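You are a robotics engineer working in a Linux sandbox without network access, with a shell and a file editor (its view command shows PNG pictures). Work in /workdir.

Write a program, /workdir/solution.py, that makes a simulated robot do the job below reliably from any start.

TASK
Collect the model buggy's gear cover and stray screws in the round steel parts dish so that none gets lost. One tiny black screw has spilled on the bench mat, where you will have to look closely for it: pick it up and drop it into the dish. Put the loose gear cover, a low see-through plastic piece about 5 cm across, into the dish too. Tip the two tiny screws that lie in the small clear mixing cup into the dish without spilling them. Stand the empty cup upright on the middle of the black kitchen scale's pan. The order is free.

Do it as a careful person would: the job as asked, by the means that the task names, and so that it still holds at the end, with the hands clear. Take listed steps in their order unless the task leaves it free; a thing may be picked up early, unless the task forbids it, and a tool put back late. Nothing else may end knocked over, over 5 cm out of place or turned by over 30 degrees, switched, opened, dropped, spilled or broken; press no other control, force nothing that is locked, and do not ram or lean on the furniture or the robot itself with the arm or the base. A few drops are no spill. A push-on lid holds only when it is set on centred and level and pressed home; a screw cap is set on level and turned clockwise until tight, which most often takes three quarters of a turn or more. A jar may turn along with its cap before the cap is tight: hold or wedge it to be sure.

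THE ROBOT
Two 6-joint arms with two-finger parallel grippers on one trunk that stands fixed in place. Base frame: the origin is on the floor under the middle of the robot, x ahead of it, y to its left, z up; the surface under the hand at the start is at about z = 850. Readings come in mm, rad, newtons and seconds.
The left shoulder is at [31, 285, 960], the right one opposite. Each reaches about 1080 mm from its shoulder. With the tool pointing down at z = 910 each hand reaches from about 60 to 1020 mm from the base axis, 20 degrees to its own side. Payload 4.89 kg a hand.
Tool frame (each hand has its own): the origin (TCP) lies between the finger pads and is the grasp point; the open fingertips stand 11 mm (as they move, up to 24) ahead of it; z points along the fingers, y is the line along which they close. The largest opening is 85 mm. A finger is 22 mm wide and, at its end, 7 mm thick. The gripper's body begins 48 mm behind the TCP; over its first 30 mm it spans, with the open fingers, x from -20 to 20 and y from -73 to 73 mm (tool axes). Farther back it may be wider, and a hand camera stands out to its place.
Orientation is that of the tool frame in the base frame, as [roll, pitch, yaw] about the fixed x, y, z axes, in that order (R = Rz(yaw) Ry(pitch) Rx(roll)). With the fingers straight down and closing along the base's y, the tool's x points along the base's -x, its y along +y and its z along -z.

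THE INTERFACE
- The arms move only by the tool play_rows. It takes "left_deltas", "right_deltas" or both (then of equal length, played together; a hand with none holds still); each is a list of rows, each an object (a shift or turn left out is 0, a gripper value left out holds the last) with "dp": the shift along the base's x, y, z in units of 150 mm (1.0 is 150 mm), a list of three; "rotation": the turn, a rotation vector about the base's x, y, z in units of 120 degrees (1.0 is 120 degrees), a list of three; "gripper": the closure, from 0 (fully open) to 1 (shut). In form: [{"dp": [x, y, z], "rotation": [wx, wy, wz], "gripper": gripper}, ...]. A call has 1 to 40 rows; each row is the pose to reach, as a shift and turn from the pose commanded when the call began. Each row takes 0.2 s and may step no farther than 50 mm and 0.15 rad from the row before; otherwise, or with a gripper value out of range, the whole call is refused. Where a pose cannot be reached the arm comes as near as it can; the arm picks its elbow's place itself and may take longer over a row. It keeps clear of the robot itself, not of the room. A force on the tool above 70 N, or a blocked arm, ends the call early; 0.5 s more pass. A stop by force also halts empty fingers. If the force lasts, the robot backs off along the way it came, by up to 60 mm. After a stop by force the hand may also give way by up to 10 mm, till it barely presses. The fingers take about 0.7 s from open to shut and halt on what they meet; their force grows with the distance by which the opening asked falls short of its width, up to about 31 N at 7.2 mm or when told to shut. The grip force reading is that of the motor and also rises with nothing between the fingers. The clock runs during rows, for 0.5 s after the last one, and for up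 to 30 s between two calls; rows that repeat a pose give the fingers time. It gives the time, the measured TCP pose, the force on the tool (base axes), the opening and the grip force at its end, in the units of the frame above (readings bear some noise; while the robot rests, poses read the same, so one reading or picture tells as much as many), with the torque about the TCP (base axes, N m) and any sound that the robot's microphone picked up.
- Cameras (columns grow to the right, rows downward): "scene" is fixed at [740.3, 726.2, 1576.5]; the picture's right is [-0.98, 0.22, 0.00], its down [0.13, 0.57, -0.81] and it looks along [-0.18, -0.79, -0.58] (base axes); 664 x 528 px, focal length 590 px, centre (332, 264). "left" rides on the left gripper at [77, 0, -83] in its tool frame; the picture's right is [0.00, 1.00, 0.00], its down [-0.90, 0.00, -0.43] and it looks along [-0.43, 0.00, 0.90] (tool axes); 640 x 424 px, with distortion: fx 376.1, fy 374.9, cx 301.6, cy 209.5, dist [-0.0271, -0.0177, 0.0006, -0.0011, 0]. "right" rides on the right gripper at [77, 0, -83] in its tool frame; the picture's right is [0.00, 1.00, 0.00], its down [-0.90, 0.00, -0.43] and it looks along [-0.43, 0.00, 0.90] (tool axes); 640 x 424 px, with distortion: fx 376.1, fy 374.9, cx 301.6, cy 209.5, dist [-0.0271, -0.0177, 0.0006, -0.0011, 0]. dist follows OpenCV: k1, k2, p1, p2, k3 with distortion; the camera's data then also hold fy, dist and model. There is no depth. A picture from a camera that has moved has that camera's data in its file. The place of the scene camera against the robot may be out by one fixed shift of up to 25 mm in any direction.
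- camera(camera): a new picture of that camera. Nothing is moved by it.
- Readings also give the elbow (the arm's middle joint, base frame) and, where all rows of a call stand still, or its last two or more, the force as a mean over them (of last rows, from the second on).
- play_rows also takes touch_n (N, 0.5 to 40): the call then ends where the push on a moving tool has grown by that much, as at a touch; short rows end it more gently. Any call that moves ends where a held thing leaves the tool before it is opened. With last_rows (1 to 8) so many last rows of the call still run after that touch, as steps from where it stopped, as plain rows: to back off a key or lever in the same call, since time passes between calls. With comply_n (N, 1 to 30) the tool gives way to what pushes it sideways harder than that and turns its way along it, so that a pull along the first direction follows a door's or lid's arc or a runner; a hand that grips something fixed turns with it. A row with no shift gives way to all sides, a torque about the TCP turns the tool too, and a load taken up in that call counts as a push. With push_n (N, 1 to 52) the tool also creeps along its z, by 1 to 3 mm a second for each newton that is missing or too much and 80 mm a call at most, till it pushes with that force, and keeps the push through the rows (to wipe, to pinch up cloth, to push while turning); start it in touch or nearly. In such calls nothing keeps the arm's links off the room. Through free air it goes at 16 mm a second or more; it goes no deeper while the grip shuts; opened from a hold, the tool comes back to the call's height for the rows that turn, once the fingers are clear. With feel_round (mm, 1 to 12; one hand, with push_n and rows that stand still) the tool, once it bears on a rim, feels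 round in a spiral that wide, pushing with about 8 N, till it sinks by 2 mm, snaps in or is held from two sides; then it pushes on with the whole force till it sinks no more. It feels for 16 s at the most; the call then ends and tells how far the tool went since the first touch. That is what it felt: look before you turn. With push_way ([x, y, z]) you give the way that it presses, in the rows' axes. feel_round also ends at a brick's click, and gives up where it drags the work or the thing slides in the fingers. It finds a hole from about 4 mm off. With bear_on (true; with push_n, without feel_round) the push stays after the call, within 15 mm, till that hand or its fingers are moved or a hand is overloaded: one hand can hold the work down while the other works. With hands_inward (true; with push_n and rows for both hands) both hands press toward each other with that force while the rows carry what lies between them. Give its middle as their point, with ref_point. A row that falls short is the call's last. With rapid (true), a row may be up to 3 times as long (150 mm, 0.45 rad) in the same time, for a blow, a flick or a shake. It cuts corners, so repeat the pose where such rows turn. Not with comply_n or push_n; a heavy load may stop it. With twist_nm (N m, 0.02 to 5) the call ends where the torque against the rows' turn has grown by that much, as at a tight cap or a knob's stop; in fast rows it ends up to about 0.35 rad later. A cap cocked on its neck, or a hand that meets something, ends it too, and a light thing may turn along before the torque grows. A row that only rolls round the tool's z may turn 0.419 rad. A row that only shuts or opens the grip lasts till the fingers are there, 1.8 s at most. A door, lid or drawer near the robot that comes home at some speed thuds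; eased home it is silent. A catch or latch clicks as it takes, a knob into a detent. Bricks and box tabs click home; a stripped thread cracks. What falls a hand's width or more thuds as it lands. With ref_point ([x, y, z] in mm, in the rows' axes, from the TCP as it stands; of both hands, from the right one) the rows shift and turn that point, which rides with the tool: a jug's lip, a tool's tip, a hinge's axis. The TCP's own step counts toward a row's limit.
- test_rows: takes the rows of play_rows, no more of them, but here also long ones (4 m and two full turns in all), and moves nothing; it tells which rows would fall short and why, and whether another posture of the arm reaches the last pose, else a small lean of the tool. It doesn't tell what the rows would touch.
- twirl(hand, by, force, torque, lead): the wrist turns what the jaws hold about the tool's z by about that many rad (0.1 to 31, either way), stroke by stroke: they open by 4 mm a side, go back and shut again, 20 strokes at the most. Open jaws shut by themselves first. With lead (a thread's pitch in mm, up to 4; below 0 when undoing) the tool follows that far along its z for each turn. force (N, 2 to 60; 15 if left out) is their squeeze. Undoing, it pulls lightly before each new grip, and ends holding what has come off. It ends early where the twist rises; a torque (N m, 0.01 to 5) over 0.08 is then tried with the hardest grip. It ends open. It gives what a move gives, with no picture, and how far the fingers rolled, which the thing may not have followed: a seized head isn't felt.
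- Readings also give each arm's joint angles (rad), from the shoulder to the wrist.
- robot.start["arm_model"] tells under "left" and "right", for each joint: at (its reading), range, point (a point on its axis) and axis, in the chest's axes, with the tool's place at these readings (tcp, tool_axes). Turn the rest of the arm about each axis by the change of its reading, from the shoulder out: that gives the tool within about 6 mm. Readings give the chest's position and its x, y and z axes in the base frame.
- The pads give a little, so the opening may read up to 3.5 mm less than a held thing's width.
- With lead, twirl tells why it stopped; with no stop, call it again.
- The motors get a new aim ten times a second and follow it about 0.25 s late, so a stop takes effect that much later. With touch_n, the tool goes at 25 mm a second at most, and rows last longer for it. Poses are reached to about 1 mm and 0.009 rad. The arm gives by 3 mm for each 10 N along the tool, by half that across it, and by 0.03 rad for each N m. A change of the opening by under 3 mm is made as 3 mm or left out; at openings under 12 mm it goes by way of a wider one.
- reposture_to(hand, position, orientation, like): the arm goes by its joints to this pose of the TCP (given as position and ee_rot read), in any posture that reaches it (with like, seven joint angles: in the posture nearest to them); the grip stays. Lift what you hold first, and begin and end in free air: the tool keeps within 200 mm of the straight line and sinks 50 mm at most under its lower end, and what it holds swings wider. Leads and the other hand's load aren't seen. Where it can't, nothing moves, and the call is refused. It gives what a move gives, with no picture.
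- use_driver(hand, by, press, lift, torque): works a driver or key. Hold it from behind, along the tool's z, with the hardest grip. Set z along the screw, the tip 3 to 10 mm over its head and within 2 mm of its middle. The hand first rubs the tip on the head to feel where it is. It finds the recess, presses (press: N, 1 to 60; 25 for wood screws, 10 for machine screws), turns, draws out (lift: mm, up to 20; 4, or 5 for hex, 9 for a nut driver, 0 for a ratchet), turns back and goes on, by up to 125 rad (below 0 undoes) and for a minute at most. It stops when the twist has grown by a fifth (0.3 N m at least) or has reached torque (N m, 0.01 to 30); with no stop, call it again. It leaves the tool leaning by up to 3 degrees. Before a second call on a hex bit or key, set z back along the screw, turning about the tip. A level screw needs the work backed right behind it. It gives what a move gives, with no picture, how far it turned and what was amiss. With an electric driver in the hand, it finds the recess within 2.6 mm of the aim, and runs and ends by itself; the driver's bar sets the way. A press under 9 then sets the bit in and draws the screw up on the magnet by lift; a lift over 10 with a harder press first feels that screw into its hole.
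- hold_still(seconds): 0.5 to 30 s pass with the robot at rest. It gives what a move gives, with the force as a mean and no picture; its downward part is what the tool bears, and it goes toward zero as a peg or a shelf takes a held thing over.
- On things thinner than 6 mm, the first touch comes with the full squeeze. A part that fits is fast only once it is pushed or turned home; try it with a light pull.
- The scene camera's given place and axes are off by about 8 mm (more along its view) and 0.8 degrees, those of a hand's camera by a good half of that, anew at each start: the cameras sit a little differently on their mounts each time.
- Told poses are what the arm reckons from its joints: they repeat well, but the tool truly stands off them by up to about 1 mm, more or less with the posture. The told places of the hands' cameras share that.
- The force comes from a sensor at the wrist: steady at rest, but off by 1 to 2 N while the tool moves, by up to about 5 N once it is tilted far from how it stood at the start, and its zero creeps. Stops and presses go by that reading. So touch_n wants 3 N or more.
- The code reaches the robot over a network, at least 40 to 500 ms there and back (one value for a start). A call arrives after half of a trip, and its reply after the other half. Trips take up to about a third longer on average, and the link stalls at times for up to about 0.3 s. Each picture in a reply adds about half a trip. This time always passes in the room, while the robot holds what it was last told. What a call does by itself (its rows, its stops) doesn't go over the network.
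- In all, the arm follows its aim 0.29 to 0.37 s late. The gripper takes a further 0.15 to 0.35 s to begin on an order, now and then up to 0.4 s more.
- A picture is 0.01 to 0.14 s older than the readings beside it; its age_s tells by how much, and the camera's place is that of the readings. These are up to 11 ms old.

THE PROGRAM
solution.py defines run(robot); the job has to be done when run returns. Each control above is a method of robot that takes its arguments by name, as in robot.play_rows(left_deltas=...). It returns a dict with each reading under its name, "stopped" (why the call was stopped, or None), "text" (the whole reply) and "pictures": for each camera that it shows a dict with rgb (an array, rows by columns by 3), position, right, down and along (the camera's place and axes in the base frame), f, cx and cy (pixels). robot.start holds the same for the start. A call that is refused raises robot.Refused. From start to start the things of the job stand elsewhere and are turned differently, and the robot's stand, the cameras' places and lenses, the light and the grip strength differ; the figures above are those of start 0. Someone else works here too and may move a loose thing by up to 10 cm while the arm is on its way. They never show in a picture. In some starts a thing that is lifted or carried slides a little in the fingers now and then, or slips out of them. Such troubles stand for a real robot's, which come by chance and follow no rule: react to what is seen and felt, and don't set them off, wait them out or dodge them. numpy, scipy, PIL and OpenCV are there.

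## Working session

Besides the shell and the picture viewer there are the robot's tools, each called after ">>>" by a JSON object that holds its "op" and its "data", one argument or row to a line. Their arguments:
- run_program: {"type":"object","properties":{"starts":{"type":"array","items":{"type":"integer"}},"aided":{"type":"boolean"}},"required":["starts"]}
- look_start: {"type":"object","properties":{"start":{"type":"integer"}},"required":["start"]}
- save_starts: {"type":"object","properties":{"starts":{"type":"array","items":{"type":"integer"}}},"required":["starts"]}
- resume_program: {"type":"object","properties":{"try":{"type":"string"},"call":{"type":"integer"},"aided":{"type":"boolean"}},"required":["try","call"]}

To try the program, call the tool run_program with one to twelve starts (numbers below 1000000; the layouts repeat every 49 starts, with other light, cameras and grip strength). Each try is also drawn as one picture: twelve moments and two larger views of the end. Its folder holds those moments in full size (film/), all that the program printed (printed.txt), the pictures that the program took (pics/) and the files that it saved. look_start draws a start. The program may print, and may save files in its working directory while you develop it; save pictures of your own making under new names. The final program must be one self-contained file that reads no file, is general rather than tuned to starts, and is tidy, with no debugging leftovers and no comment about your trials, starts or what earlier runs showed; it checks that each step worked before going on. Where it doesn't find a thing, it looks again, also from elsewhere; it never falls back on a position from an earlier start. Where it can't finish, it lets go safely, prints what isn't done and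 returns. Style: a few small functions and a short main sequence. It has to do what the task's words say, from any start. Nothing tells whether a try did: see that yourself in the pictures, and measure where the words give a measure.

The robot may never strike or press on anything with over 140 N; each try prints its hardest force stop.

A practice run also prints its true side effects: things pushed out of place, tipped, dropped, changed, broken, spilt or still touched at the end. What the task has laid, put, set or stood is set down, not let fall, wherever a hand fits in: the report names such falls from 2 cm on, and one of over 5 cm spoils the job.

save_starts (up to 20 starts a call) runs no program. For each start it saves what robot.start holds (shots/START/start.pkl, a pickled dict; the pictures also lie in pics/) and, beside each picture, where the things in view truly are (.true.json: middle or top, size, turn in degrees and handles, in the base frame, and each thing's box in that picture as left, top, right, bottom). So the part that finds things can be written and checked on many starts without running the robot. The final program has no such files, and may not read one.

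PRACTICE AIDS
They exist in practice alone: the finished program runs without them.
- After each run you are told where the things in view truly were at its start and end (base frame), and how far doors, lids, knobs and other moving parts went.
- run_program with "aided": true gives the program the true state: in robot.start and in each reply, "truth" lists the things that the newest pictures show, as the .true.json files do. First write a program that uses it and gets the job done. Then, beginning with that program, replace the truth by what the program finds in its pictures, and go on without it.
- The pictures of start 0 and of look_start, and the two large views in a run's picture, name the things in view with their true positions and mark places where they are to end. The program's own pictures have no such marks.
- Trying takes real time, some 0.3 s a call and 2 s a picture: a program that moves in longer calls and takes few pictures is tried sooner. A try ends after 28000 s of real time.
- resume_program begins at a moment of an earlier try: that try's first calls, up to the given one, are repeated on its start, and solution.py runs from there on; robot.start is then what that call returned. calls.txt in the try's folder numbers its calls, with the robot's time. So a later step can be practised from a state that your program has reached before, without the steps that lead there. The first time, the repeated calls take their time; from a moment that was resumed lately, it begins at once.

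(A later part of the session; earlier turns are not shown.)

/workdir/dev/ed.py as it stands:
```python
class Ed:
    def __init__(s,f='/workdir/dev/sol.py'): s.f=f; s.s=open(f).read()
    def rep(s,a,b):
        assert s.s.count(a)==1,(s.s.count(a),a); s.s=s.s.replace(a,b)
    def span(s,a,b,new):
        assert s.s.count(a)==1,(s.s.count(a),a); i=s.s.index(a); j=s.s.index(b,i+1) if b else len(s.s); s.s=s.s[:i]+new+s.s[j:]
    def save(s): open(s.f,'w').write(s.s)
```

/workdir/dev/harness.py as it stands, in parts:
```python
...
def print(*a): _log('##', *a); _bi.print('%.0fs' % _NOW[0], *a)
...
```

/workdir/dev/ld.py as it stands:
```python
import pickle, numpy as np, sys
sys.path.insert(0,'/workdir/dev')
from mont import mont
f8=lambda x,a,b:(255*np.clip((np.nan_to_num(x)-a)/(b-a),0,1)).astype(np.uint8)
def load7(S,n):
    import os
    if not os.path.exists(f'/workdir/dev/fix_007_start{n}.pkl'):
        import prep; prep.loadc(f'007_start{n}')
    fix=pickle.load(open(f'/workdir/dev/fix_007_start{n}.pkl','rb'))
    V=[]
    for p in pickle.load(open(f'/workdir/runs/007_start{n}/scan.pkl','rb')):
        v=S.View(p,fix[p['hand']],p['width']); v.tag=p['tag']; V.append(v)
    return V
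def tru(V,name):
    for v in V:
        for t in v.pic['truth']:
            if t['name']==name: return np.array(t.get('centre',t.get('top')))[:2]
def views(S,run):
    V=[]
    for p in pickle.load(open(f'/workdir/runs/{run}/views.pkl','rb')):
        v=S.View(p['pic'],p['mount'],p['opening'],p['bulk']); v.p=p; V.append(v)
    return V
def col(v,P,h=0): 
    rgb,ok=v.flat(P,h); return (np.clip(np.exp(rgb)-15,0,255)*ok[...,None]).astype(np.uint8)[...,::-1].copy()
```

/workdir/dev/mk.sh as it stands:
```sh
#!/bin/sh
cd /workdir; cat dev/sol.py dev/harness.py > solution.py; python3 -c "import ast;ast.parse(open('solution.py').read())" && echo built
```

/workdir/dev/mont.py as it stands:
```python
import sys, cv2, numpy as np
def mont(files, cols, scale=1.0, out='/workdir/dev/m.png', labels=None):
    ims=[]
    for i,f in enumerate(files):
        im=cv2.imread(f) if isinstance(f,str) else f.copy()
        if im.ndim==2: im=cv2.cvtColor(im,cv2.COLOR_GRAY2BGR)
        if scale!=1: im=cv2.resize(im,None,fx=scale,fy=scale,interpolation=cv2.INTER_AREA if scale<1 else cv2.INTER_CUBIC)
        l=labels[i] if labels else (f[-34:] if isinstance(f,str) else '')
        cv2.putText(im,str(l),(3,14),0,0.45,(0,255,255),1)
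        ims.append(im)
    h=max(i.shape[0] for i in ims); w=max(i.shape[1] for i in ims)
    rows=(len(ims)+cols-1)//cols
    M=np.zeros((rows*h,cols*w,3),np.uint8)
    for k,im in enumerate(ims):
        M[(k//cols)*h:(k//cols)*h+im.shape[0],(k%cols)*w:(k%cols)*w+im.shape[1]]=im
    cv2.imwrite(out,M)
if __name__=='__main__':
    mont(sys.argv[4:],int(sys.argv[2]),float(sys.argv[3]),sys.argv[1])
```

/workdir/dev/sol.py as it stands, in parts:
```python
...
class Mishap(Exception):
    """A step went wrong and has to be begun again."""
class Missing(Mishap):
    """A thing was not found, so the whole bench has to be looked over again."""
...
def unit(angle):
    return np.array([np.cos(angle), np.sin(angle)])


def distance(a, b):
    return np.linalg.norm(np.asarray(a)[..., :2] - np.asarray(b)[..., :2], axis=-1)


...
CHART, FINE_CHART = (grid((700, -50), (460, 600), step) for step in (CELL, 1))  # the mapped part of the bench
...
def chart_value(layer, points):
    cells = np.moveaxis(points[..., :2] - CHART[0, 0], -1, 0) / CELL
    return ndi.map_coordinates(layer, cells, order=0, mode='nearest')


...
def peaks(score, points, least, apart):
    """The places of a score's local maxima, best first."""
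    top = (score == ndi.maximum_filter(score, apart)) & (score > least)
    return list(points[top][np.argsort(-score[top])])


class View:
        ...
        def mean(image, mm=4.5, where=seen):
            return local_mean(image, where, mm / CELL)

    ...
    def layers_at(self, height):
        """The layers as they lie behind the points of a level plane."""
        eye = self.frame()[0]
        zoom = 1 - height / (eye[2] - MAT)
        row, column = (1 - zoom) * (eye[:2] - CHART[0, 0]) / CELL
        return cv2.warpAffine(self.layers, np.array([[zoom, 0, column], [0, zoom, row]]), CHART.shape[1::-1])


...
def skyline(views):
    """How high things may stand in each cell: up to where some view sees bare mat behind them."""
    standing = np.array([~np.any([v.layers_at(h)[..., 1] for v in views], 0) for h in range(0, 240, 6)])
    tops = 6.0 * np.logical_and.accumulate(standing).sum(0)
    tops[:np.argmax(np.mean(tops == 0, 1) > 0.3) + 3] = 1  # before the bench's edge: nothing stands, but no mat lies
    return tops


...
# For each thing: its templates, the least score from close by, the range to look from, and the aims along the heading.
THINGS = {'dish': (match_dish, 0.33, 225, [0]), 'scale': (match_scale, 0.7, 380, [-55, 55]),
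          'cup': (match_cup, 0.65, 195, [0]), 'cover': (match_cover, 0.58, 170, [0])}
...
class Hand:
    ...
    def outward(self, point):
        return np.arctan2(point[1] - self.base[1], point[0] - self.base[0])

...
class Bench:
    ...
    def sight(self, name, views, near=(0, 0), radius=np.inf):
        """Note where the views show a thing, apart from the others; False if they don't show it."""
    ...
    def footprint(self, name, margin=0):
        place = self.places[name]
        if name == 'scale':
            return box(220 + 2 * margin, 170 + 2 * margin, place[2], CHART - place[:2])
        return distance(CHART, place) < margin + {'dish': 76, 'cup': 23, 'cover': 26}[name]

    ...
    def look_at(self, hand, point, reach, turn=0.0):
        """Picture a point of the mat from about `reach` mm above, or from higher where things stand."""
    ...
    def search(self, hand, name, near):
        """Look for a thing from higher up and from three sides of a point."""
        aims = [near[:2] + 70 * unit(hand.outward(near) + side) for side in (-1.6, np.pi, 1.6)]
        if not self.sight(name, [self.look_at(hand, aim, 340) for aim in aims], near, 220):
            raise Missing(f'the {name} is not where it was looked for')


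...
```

View /workdir/dev/m.png

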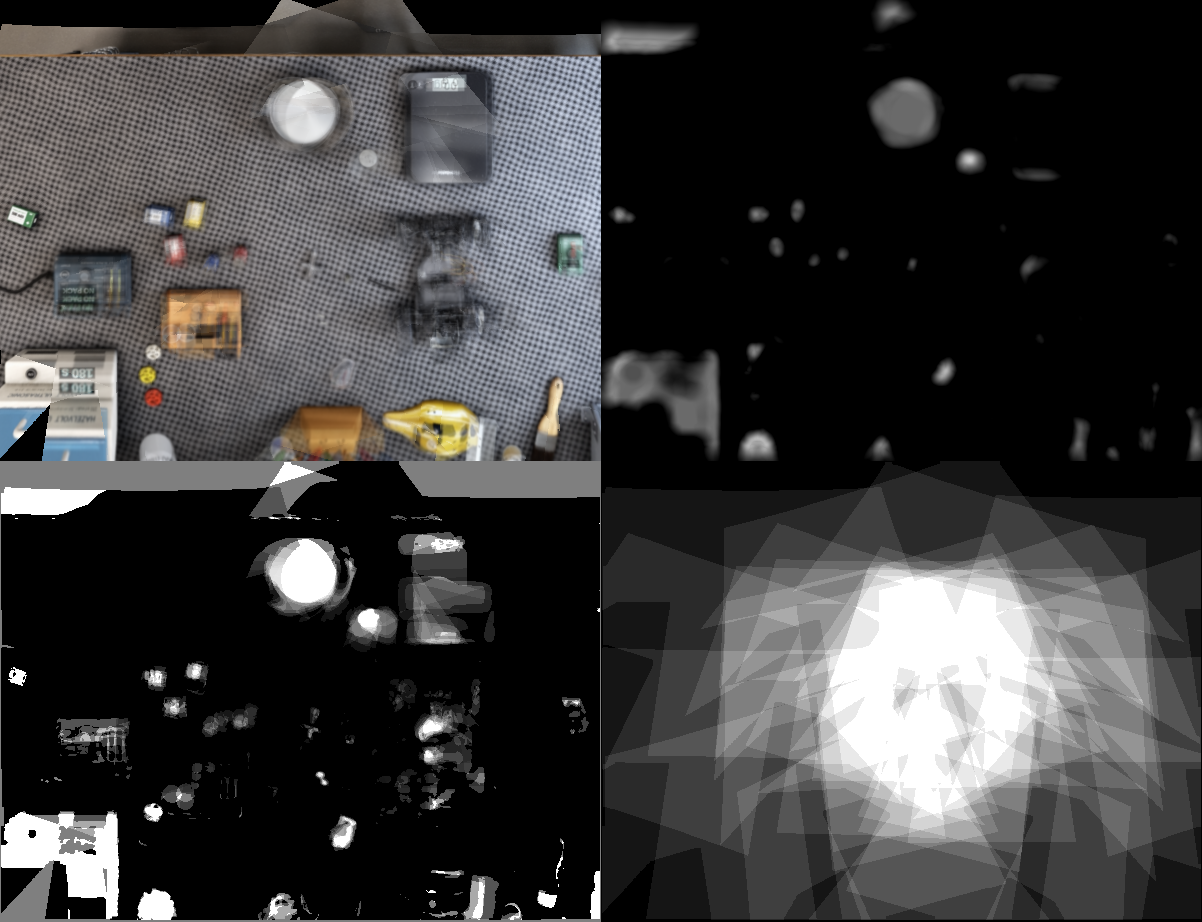

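```bash
cd /workdir/dev; cat > t51.py <<'E'
import sys,glob; sys.path.insert(0,'.')
import sol as S, numpy as np, cv2
from ld import *
runs=sorted(d.split('/')[-1] for d in glob.glob('/workdir/runs/015_*')+glob.glob('/workdir/runs/017_*')+glob.glob('/workdir/runs/02[34]_*'))[int(sys.argv[1])::2]
for run in runs:
    V=views(S,run)[:24]; T={}
    for v in V:
        for t in v.p['truth'] or []: T[t['name']]=t
    tops=S.skyline(V); seen=sum(v.layers_at(4)[...,0].astype(int) for v in V)
    for name,tn in (('cover','clear gear cover'),('cup','mixing cup')):
        sc=np.max([s for s,_ in S.THINGS[name][0](V)],0); out=[]
        for p in S.peaks(sc,S.CHART,0.38,41)[:7]:
            if any(S.distance(p,T[o]['centre'])<r for o,r in (('steel parts dish',80),('mixing cup' if name=='cover' else 'clear gear cover',30))): continue
            out.append(('*' if S.distance(p,T[tn]['centre'])<15 else '')+'(%d,%d) %.2f h%d n%d'%(*p,S.chart_value(sc,p[None])[0],S.chart_value(tops,p[None])[0],S.chart_value(seen,p[None])[0]))
        print(run,name,' | '.join(out),flush=True)
E
(python3 t51.py 0 > o1.txt & python3 t51.py 1 > o2.txt; wait); cat o1.txt o2.txt | sort | grep cover | cut -c1-200;  cat o1.txt o2.txt | sort | grep " cup" | cut -c1-130
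```

```text
015_start49 cover *(954,-34) 0.74 h30 n9 | (1116,-382) 0.60 h240 n2 | (324,-630) 0.57 h1 n1 | (326,-564) 0.50 h1 n1 | (1132,496) 0.49 h240 n1 | (260,-74) 0.47 h1 n1
015_start50 cover *(950,0) 0.76 h30 n10 | (1066,-290) 0.64 h240 n3 | (1148,-148) 0.44 h240 n3 | (940,-564) 0.41 h114 n2 | (1080,-46) 0.40 h240 n4
015_start53 cover *(896,-146) 0.74 h30 n7 | (324,-630) 0.49 h1 n1 | (1136,-528) 0.49 h240 n1 | (318,-572) 0.43 h1 n1 | (320,-522) 0.42 h1 n1 | (320,-520) 0.42 h1 n1
015_start57 cover *(1002,22) 0.70 h30 n7 | (1088,-626) 0.47 h30 n1 | (1134,-486) 0.43 h240 n1 | (374,-630) 0.42 h1 n1 | (368,-630) 0.42 h1 n1 | (372,-630) 0.42 h1 n1
017_start51 cover *(982,36) 0.64 h30 n10 | (1130,-356) 0.61 h240 n3 | (326,-626) 0.55 h1 n1 | (328,-578) 0.52 h1 n1 | (984,-624) 0.48 h36 n1 | (260,-80) 0.47 h1 n1
017_start52 cover *(786,60) 0.74 h24 n12 | (1094,-624) 0.52 h240 n1 | (768,-618) 0.46 h240 n1 | (1134,-436) 0.43 h240 n1 | (370,-630) 0.42 h1 n1 | (372,-630) 0.42 h1 n1
017_start57 cover *(1002,22) 0.68 h30 n8 | (1090,-626) 0.46 h30 n1 | (1134,-488) 0.43 h240 n1 | (374,-630) 0.42 h1 n1 | (368,-630) 0.42 h1 n1 | (372,-630) 0.42 h1 n1
017_start66 cover *(980,48) 0.67 h30 n8 | (328,-630) 0.50 h1 n1 | (1022,-618) 0.48 h240 n1 | (1094,-620) 0.47 h240 n1 | (1128,-430) 0.47 h240 n2 | (718,-612) 0.45 h48 n1
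017_start67 cover *(994,-96) 0.74 h30 n8 | (1136,-532) 0.49 h240 n1 | (318,-630) 0.49 h1 n1 | (992,-398) 0.43 h18 n4 | (314,-540) 0.42 h1 n1 | (314,-536) 0.42 h1 n1
023_start51 cover *(982,36) 0.65 h30 n8 | (1130,-356) 0.61 h240 n3 | (326,-628) 0.56 h1 n1 | (260,-76) 0.47 h1 n1 | (982,-624) 0.47 h36 n1 | (670,-616) 0.46 h42 n1
023_start57 cover *(1002,22) 0.70 h30 n8 | (1084,-622) 0.47 h240 n1 | (1134,-486) 0.44 h240 n1 | (374,-630) 0.42 h1 n1 | (368,-630) 0.42 h1 n1 | (372,-630) 0.42 h1 n1
023_start58 cover *(984,202) 0.68 h36 n3 | (1116,-392) 0.60 h240 n2 | (326,-630) 0.56 h1 n1 | (1128,494) 0.51 h240 n1 | (1012,-630) 0.42 h240 n1 | (256,-64) 0.42 h1 n1
023_start59 cover *(946,-160) 0.85 h30 n5 | (312,-622) 0.49 h1 n1 | (1136,-534) 0.49 h240 n1 | (314,-552) 0.43 h1 n1 | (314,-550) 0.43 h1 n1
023_start60 cover *(814,114) 0.76 h36 n12 | (1094,-630) 0.50 h240 n1 | (320,-630) 0.49 h1 n1 | (1032,-624) 0.49 h240 n1 | (1136,-438) 0.46 h240 n1 | (316,-512) 0.43 h1 n1
023_start62 cover *(690,-2) 0.83 h0 n12 | (1128,-530) 0.51 h240 n1 | (320,-622) 0.49 h1 n1 | (322,-534) 0.43 h1 n1 | (322,-532) 0.43 h1 n1 | (322,-536) 0.43 h1 n1
023_start64 cover *(952,-60) 0.73 h24 n9 | (1068,-288) 0.64 h240 n3 | (1148,-140) 0.45 h240 n3 | (618,-566) 0.41 h48 n1 | (1080,-44) 0.40 h240 n4
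023_start68 cover *(698,66) 0.73 h30 n10 | (1118,-332) 0.60 h240 n3 | (326,-624) 0.55 h1 n1 | (966,-616) 0.50 h240 n1 | (258,-68) 0.48 h1 n1 | (670,-616) 0.43 h42 n1
024_start100 cover (1128,-322) 0.58 h240 n3 | *(982,38) 0.57 h30 n8 | (322,-630) 0.53 h1 n1 | (966,-616) 0.47 h240 n1 | (324,-574) 0.47 h1 n1 | (670,-616) 0.45 h36 n1
024_start101 cover *(784,60) 0.81 h24 n12 | (1094,-620) 0.52 h240 n1 | (1134,-432) 0.45 h240 n1 | (770,-616) 0.44 h48 n1 | (374,-630) 0.42 h1 n1 | (376,-630) 0.42 h1 n1
024_start106 cover *(1002,24) 0.72 h30 n8 | (1106,-626) 0.48 h240 n1 | (1134,-488) 0.43 h240 n1 | (372,-630) 0.42 h1 n1 | (366,-630) 0.42 h1 n1 | (370,-630) 0.42 h1 n1
024_start109 cover *(816,114) 0.76 h36 n12 | (320,-622) 0.49 h1 n1 | (1098,-624) 0.48 h240 n1 | (1032,-624) 0.48 h240 n1 | (1136,-436) 0.44 h240 n1 | (322,-560) 0.43 h1 n1
024_start113 cover *(952,-62) 0.80 h24 n9 | (1070,-292) 0.63 h240 n3 | (260,-94) 0.47 h1 n1 | (1080,-44) 0.44 h240 n4 | (944,-564) 0.42 h108 n2 | (1152,-144) 0.41 h240 n3
024_start115 cover *(980,48) 0.61 h36 n8 | (1090,-630) 0.50 h240 n1 | (1028,-622) 0.49 h240 n1 | (314,-622) 0.49 h1 n1 | (374,-626) 0.44 h1 n1 | (316,-564) 0.43 h1 n1
024_start117 cover *(698,64) 0.71 h30 n9 | (1114,-332) 0.59 h240 n3 | (322,-628) 0.55 h1 n1 | (324,-544) 0.50 h1 n1 | (972,-622) 0.49 h240 n1 | (260,-74) 0.47 h1 n1
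024_start62 cover *(690,-2) 0.83 h6 n12 | (1130,-532) 0.49 h240 n1 | (320,-622) 0.49 h1 n1 | (322,-546) 0.43 h1 n1 | (322,-544) 0.43 h1 n1 | (322,-548) 0.43 h1 n1
015_start49 cup *(408,50) 0.66 h108 n2 | (324,-592) 0.59 h1 n1 | (324,-534) 0.51 h1 n1 | (324,-532) 0.51 h1 n1 | (1078,502) 0.42 h
015_start50 cup *(502,-22) 0.81 h90 n13
015_start53 cup *(550,4) 0.79 h78 n12 | (322,-592) 0.50 h1 n1 | (1064,-508) 0.47 h240 n1 | (322,-532) 0.42 h1 n1 | (322,-538) 0.42
015_start57 cup *(694,34) 0.75 h72 n11 | (360,-594) 0.42 h1 n1 | (364,-594) 0.42 h1 n1 | (362,-594) 0.42 h1 n1 | (366,-594) 0.42 h
017_start51 cup *(554,84) 0.76 h84 n13 | (326,-592) 0.58 h1 n1 | (996,-432) 0.38 h240 n3 | (258,-50) 0.38 h1 n1
017_start52 cup *(692,32) 0.71 h78 n11 | (1070,-594) 0.46 h240 n1 | (358,-594) 0.42 h1 n1 | (364,-594) 0.42 h1 n1 | (366,-594) 0.4
017_start57 cup *(692,34) 0.75 h72 n11 | (360,-594) 0.42 h1 n1 | (364,-594) 0.42 h1 n1 | (362,-594) 0.42 h1 n1 | (366,-594) 0.42 h
017_start66 cup *(556,74) 0.81 h84 n13 | (326,-592) 0.50 h1 n1 | (1062,-432) 0.46 h240 n2 | (326,-472) 0.42 h1 n1 | (1020,-588) 0.
017_start67 cup *(450,-64) 0.76 h96 n9 | (316,-592) 0.49 h1 n1 | (1064,-512) 0.47 h240 n1 | (318,-504) 0.42 h1 n1 | (318,-510) 0.4
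023_start51 cup *(554,84) 0.76 h84 n13 | (326,-592) 0.59 h1 n1 | (984,-432) 0.39 h240 n3 | (258,-46) 0.39 h1 n1
023_start57 cup *(694,34) 0.75 h72 n11 | (360,-594) 0.42 h1 n1 | (364,-594) 0.42 h1 n1 | (362,-594) 0.42 h1 n1 | (366,-594) 0.42 h
023_start58 cup *(464,38) 0.73 h96 n10 | (326,-592) 0.59 h1 n1 | (256,-44) 0.38 h1 n1
023_start59 cup *(500,-44) 0.82 h84 n12 | (318,-592) 0.50 h1 n1 | (1068,-506) 0.43 h240 n1 | (318,-528) 0.42 h1 n1 | (318,-530) 0.
023_start60 cup *(536,-48) 0.78 h84 n13 | (318,-592) 0.50 h1 n1 | (1064,-432) 0.44 h240 n2 | (1054,-604) 0.42 h240 n1 | (320,-500)
023_start62 cup *(514,-154) 0.85 h84 n8 | (324,-592) 0.49 h1 n1 | (326,-526) 0.42 h1 n1 | (326,-520) 0.42 h1 n1 | (326,-518) 0.42 
023_start64 cup *(468,146) 0.76 h84 n10
023_start68 cup *(460,88) 0.75 h108 n10 | (326,-586) 0.60 h1 n1 | (962,-588) 0.40 h240 n1 | (260,-44) 0.39 h1 n1 | (1002,-430) 0.3
024_start100 cup *(554,84) 0.76 h84 n13 | (322,-592) 0.55 h1 n1 | (324,-526) 0.49 h1 n1 | (962,-588) 0.38 h240 n1 | (982,-430) 0.3
024_start101 cup *(692,32) 0.73 h78 n12 | (1080,-596) 0.44 h240 n1 | (362,-594) 0.42 h1 n1 | (368,-594) 0.42 h1 n1 | (366,-594) 0.
024_start106 cup *(692,34) 0.75 h78 n12 | (1068,-592) 0.45 h240 n1 | (358,-594) 0.42 h1 n1 | (360,-594) 0.42 h1 n1 | (366,-594) 0.
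024_start109 cup *(536,-48) 0.78 h84 n13 | (326,-592) 0.50 h1 n1 | (1070,-432) 0.42 h240 n2 | (326,-532) 0.42 h1 n1 | (326,-538) 0
024_start113 cup *(468,144) 0.75 h84 n10 | (260,-64) 0.40 h1 n1 | (934,-552) 0.39 h126 n2 | (936,-384) 0.38 h240 n4
024_start115 cup *(554,76) 0.80 h84 n13 | (318,-592) 0.49 h1 n1 | (320,-538) 0.42 h1 n1 | (322,-478) 0.42 h1 n1 | (1054,-604) 0.42
024_start117 cup *(458,86) 0.73 h114 n9 | (320,-590) 0.57 h1 n1 | (322,-518) 0.51 h1 n1 | (1024,-430) 0.39 h240 n2
024_start62 cup *(514,-152) 0.85 h84 n8 | (326,-592) 0.49 h1 n1 | (326,-528) 0.42 h1 n1 | (326,-524) 0.42 h1 n1 | (326,-526) 0.42 
```

```bash
cd /workdir; for n in cover cup dish scale; do echo $n; grep -hE "find $n [123] " runs/01[5-9]*/log.txt runs/02*/log.txt | sed -E 's/.*find [a-z]+ ([0-9]).*score ([0-9.]+).*/\1:\2/' | sort | awk '{printf "%s ",$0} END{print ""}' | cut -c1-700; done
```

```text
cover
1:0.30 1:0.47 1:0.47 1:0.47 1:0.47 1:0.48 1:0.48 1:0.48 1:0.48 1:0.62 1:0.66 1:0.66 1:0.66 1:0.66 1:0.67 1:0.68 1:0.69 1:0.69 1:0.70 1:0.70 1:0.70 1:0.72 1:0.73 1:0.73 1:0.74 1:0.74 1:0.76 1:0.76 1:0.78 1:0.78 1:0.78 1:0.78 1:0.79 1:0.79 1:0.80 1:0.80 1:0.81 1:0.81 1:0.82 1:0.82 1:0.82 1:0.82 1:0.82 1:0.82 1:0.83 1:0.83 1:0.84 1:0.85 1:0.85 1:0.86 1:0.89 1:0.89 1:0.90 1:0.91 1:0.91 3:0.27 3:0.27 3:0.27 3:0.27 3:0.29 3:0.29 3:0.29 3:0.30 3:0.32 3:0.80 3:0.81 3:0.82 
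cup
1:0.51 1:0.51 1:0.51 1:0.51 1:0.51 1:0.51 1:0.52 1:0.52 1:0.52 1:0.81 1:0.84 1:0.84 1:0.87 1:0.87 1:0.89 1:0.89 1:0.90 1:0.90 1:0.90 1:0.90 1:0.90 1:0.90 1:0.91 1:0.91 1:0.91 1:0.91 1:0.91 1:0.91 1:0.91 1:0.91 1:0.92 1:0.92 1:0.93 1:0.94 1:0.94 1:0.94 1:0.95 3:0.10 3:0.22 3:0.40 3:0.42 3:0.42 3:0.43 3:0.43 3:0.43 3:0.43 3:0.43 3:0.44 
dish
1:0.34 1:0.38 1:0.38 1:0.39 1:0.39 1:0.39 1:0.39 1:0.39 1:0.39 1:0.40 1:0.41 1:0.41 1:0.41 1:0.42 1:0.42 1:0.44 1:0.44 1:0.44 1:0.44 1:0.44 1:0.44 1:0.44 1:0.45 1:0.45 1:0.45 1:0.45 1:0.45 1:0.46 1:0.46 1:0.46 1:0.47 1:0.48 1:0.48 1:0.49 1:0.49 1:0.50 1:0.51 1:0.51 1:0.51 1:0.51 1:0.51 1:0.52 1:0.53 1:0.54 1:0.54 1:0.55 1:0.55 1:0.55 1:0.55 1:0.55 1:0.58 1:0.58 1:0.58 1:0.58 1:0.59 1:0.59 1:0.59 1:0.59 1:0.60 1:0.60 1:0.61 1:0.62 1:0.62 1:0.62 1:0.64 1:0.64 1:0.64 1:0.66 1:0.66 1:0.66 1:0.66 1:0.66 1:0.67 1:0.67 1:0.67 1:0.67 1:0.67 1:0.67 1:0.67 1:0.68 1:0.68 1:0.68 1:0.68 1:0.70 1:0.70 1:0.71 1:0.71 1:0.71 1:0.72 1:0.72 1:0.72 1:0.72 1:0.73 1:0.73 1:0.74 1:0.74 1:0.74 1:0.75 1:0.75 1:0.76 
scale
2:0.94 2:0.95 2:0.95 2:0.95 2:0.95 2:0.95 2:0.95 2:0.95 2:0.95 2:0.95 2:0.95 2:0.95 2:0.95 2:0.95 2:0.95 2:0.95 2:0.95 2:0.95 2:0.95 2:0.95 2:0.95 2:0.95 2:0.95 2:0.95 2:0.95 2:0.95 2:0.95 2:0.95 2:0.95 2:0.95 2:0.95 2:0.95 2:0.95 2:0.95 2:0.95 2:0.95 2:0.95 2:0.95 2:0.95 2:0.95 2:0.95 2:0.95 2:0.95 2:0.95 2:0.95 2:0.95 2:0.95 2:0.95 2:0.95 2:0.96 2:0.96 2:0.96 2:0.96 2:0.96 2:0.96 2:0.96 2:0.96 2:0.96 2:0.96 2:0.96 2:0.96 2:0.96 2:0.96 2:0.96 2:0.96 2:0.96 2:0.96 2:0.96 2:0.96 2:0.96 2:0.96 2:0.96 2:0.96 2:0.96 2:0.96 2:0.96 2:0.96 2:0.96 2:0.96 2:0.96 2:0.96 2:0.96 2:0.96 2:0.96 2:0.96 2:0.96 2:0.96 2:0.96 2:0.96 2:0.96 2:0.96 2:0.96 2:0.96 2:0.96 2:0.96 2:0.96 2:0.96 2:0.96 2:0.96 2:0.96 
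```

```bash
cd /workdir/dev; python3 - <<'E'
from ed import Ed
e=Ed()
e.rep('''            if name in kept or self.sight(name, views):
                self.tops[self.footprint(name, 14)] = 0
''','''            if name in kept or self.sight(name, views):
                self.tops[self.footprint(name, 14)] = 0
            else:  # places that were ruled out get another chance
                self.possible[name][:] = True
''')
e.rep('''        if name in ('cup', 'cover'):
            for other''','''        if name in ('cup', 'cover'):
            allowed &= (self.tops != NO_BENCH) & (self.tops < 200)
            for other''')
e.rep('''    tops[:np.argmax(np.mean(tops == 0, 1) > 0.3) + 3] = 1  # before the bench's edge: nothing stands, but no mat lies
''','''    tops[:np.argmax(np.mean(tops == 0, 1) > 0.3) + 3] = NO_BENCH
''')
e.rep('''OPEN, CELL, UP =''','''NO_BENCH = 1  # marks the height map before the bench's edge, where nothing stands but no mat lies
OPEN, CELL, UP =''')
e.rep('''            raise Mishap('there is no room to look from')''','''            raise Missing('there is no room to look from')''')
e.rep('''        """Look at a thing from close by until it is seen where it was thought to be."""
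        reach, aims = THINGS[name][2:]
        for side in turn + np.array([0, 0.3, -0.3, 0.15, -0.15]):
            thought = self.places[name]
            views = [self.look_at(hand, thought[:2] + aim * unit(hand.outward(thought) + side), reach, side) for aim in aims]
            if not self.sight(name, views, thought, 130):
                self.search(hand, name, thought)
            elif distance(self.places[name], thought) < 9:
                return views[-1]
        self.possible[name] &= distance(CHART, thought) > 20
        raise Missing(f'the {name} is not seen clearly')
''','''        """Look at a thing from close by until it is seen where it was thought to be; else rule that place out."""
        reach, aims = THINGS[name][2:]
        with suppress(Missing):
            for side in turn + np.array([0, 0.3, -0.3, 0.15, -0.15]):
                thought = self.places[name]
                views = [self.look_at(hand, thought[:2] + aim * unit(hand.outward(thought) + side), reach, side) for aim in aims]
                if not self.sight(name, views, thought, 130):
                    self.search(hand, name, thought)
                elif distance(self.places[name], thought) < 9:
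                    return views[-1]
        self.possible[name] &= ~self.footprint(name, 15)
        raise Missing(f'the {name} is not seen where it was thought to be')
''')
e.rep("least = 0.5 if len(views) > 2 else least","least = 0.46 if len(views) > 2 else least")
e.save()
E
./mk.sh
```

```text
built
```

```bash
cd /workdir/dev; sed -i "s/'dish': (match_dish, 0.33, 225/'dish': (match_dish, 0.27, 225/" sol.py; ./mk.sh
```

```text
built
```

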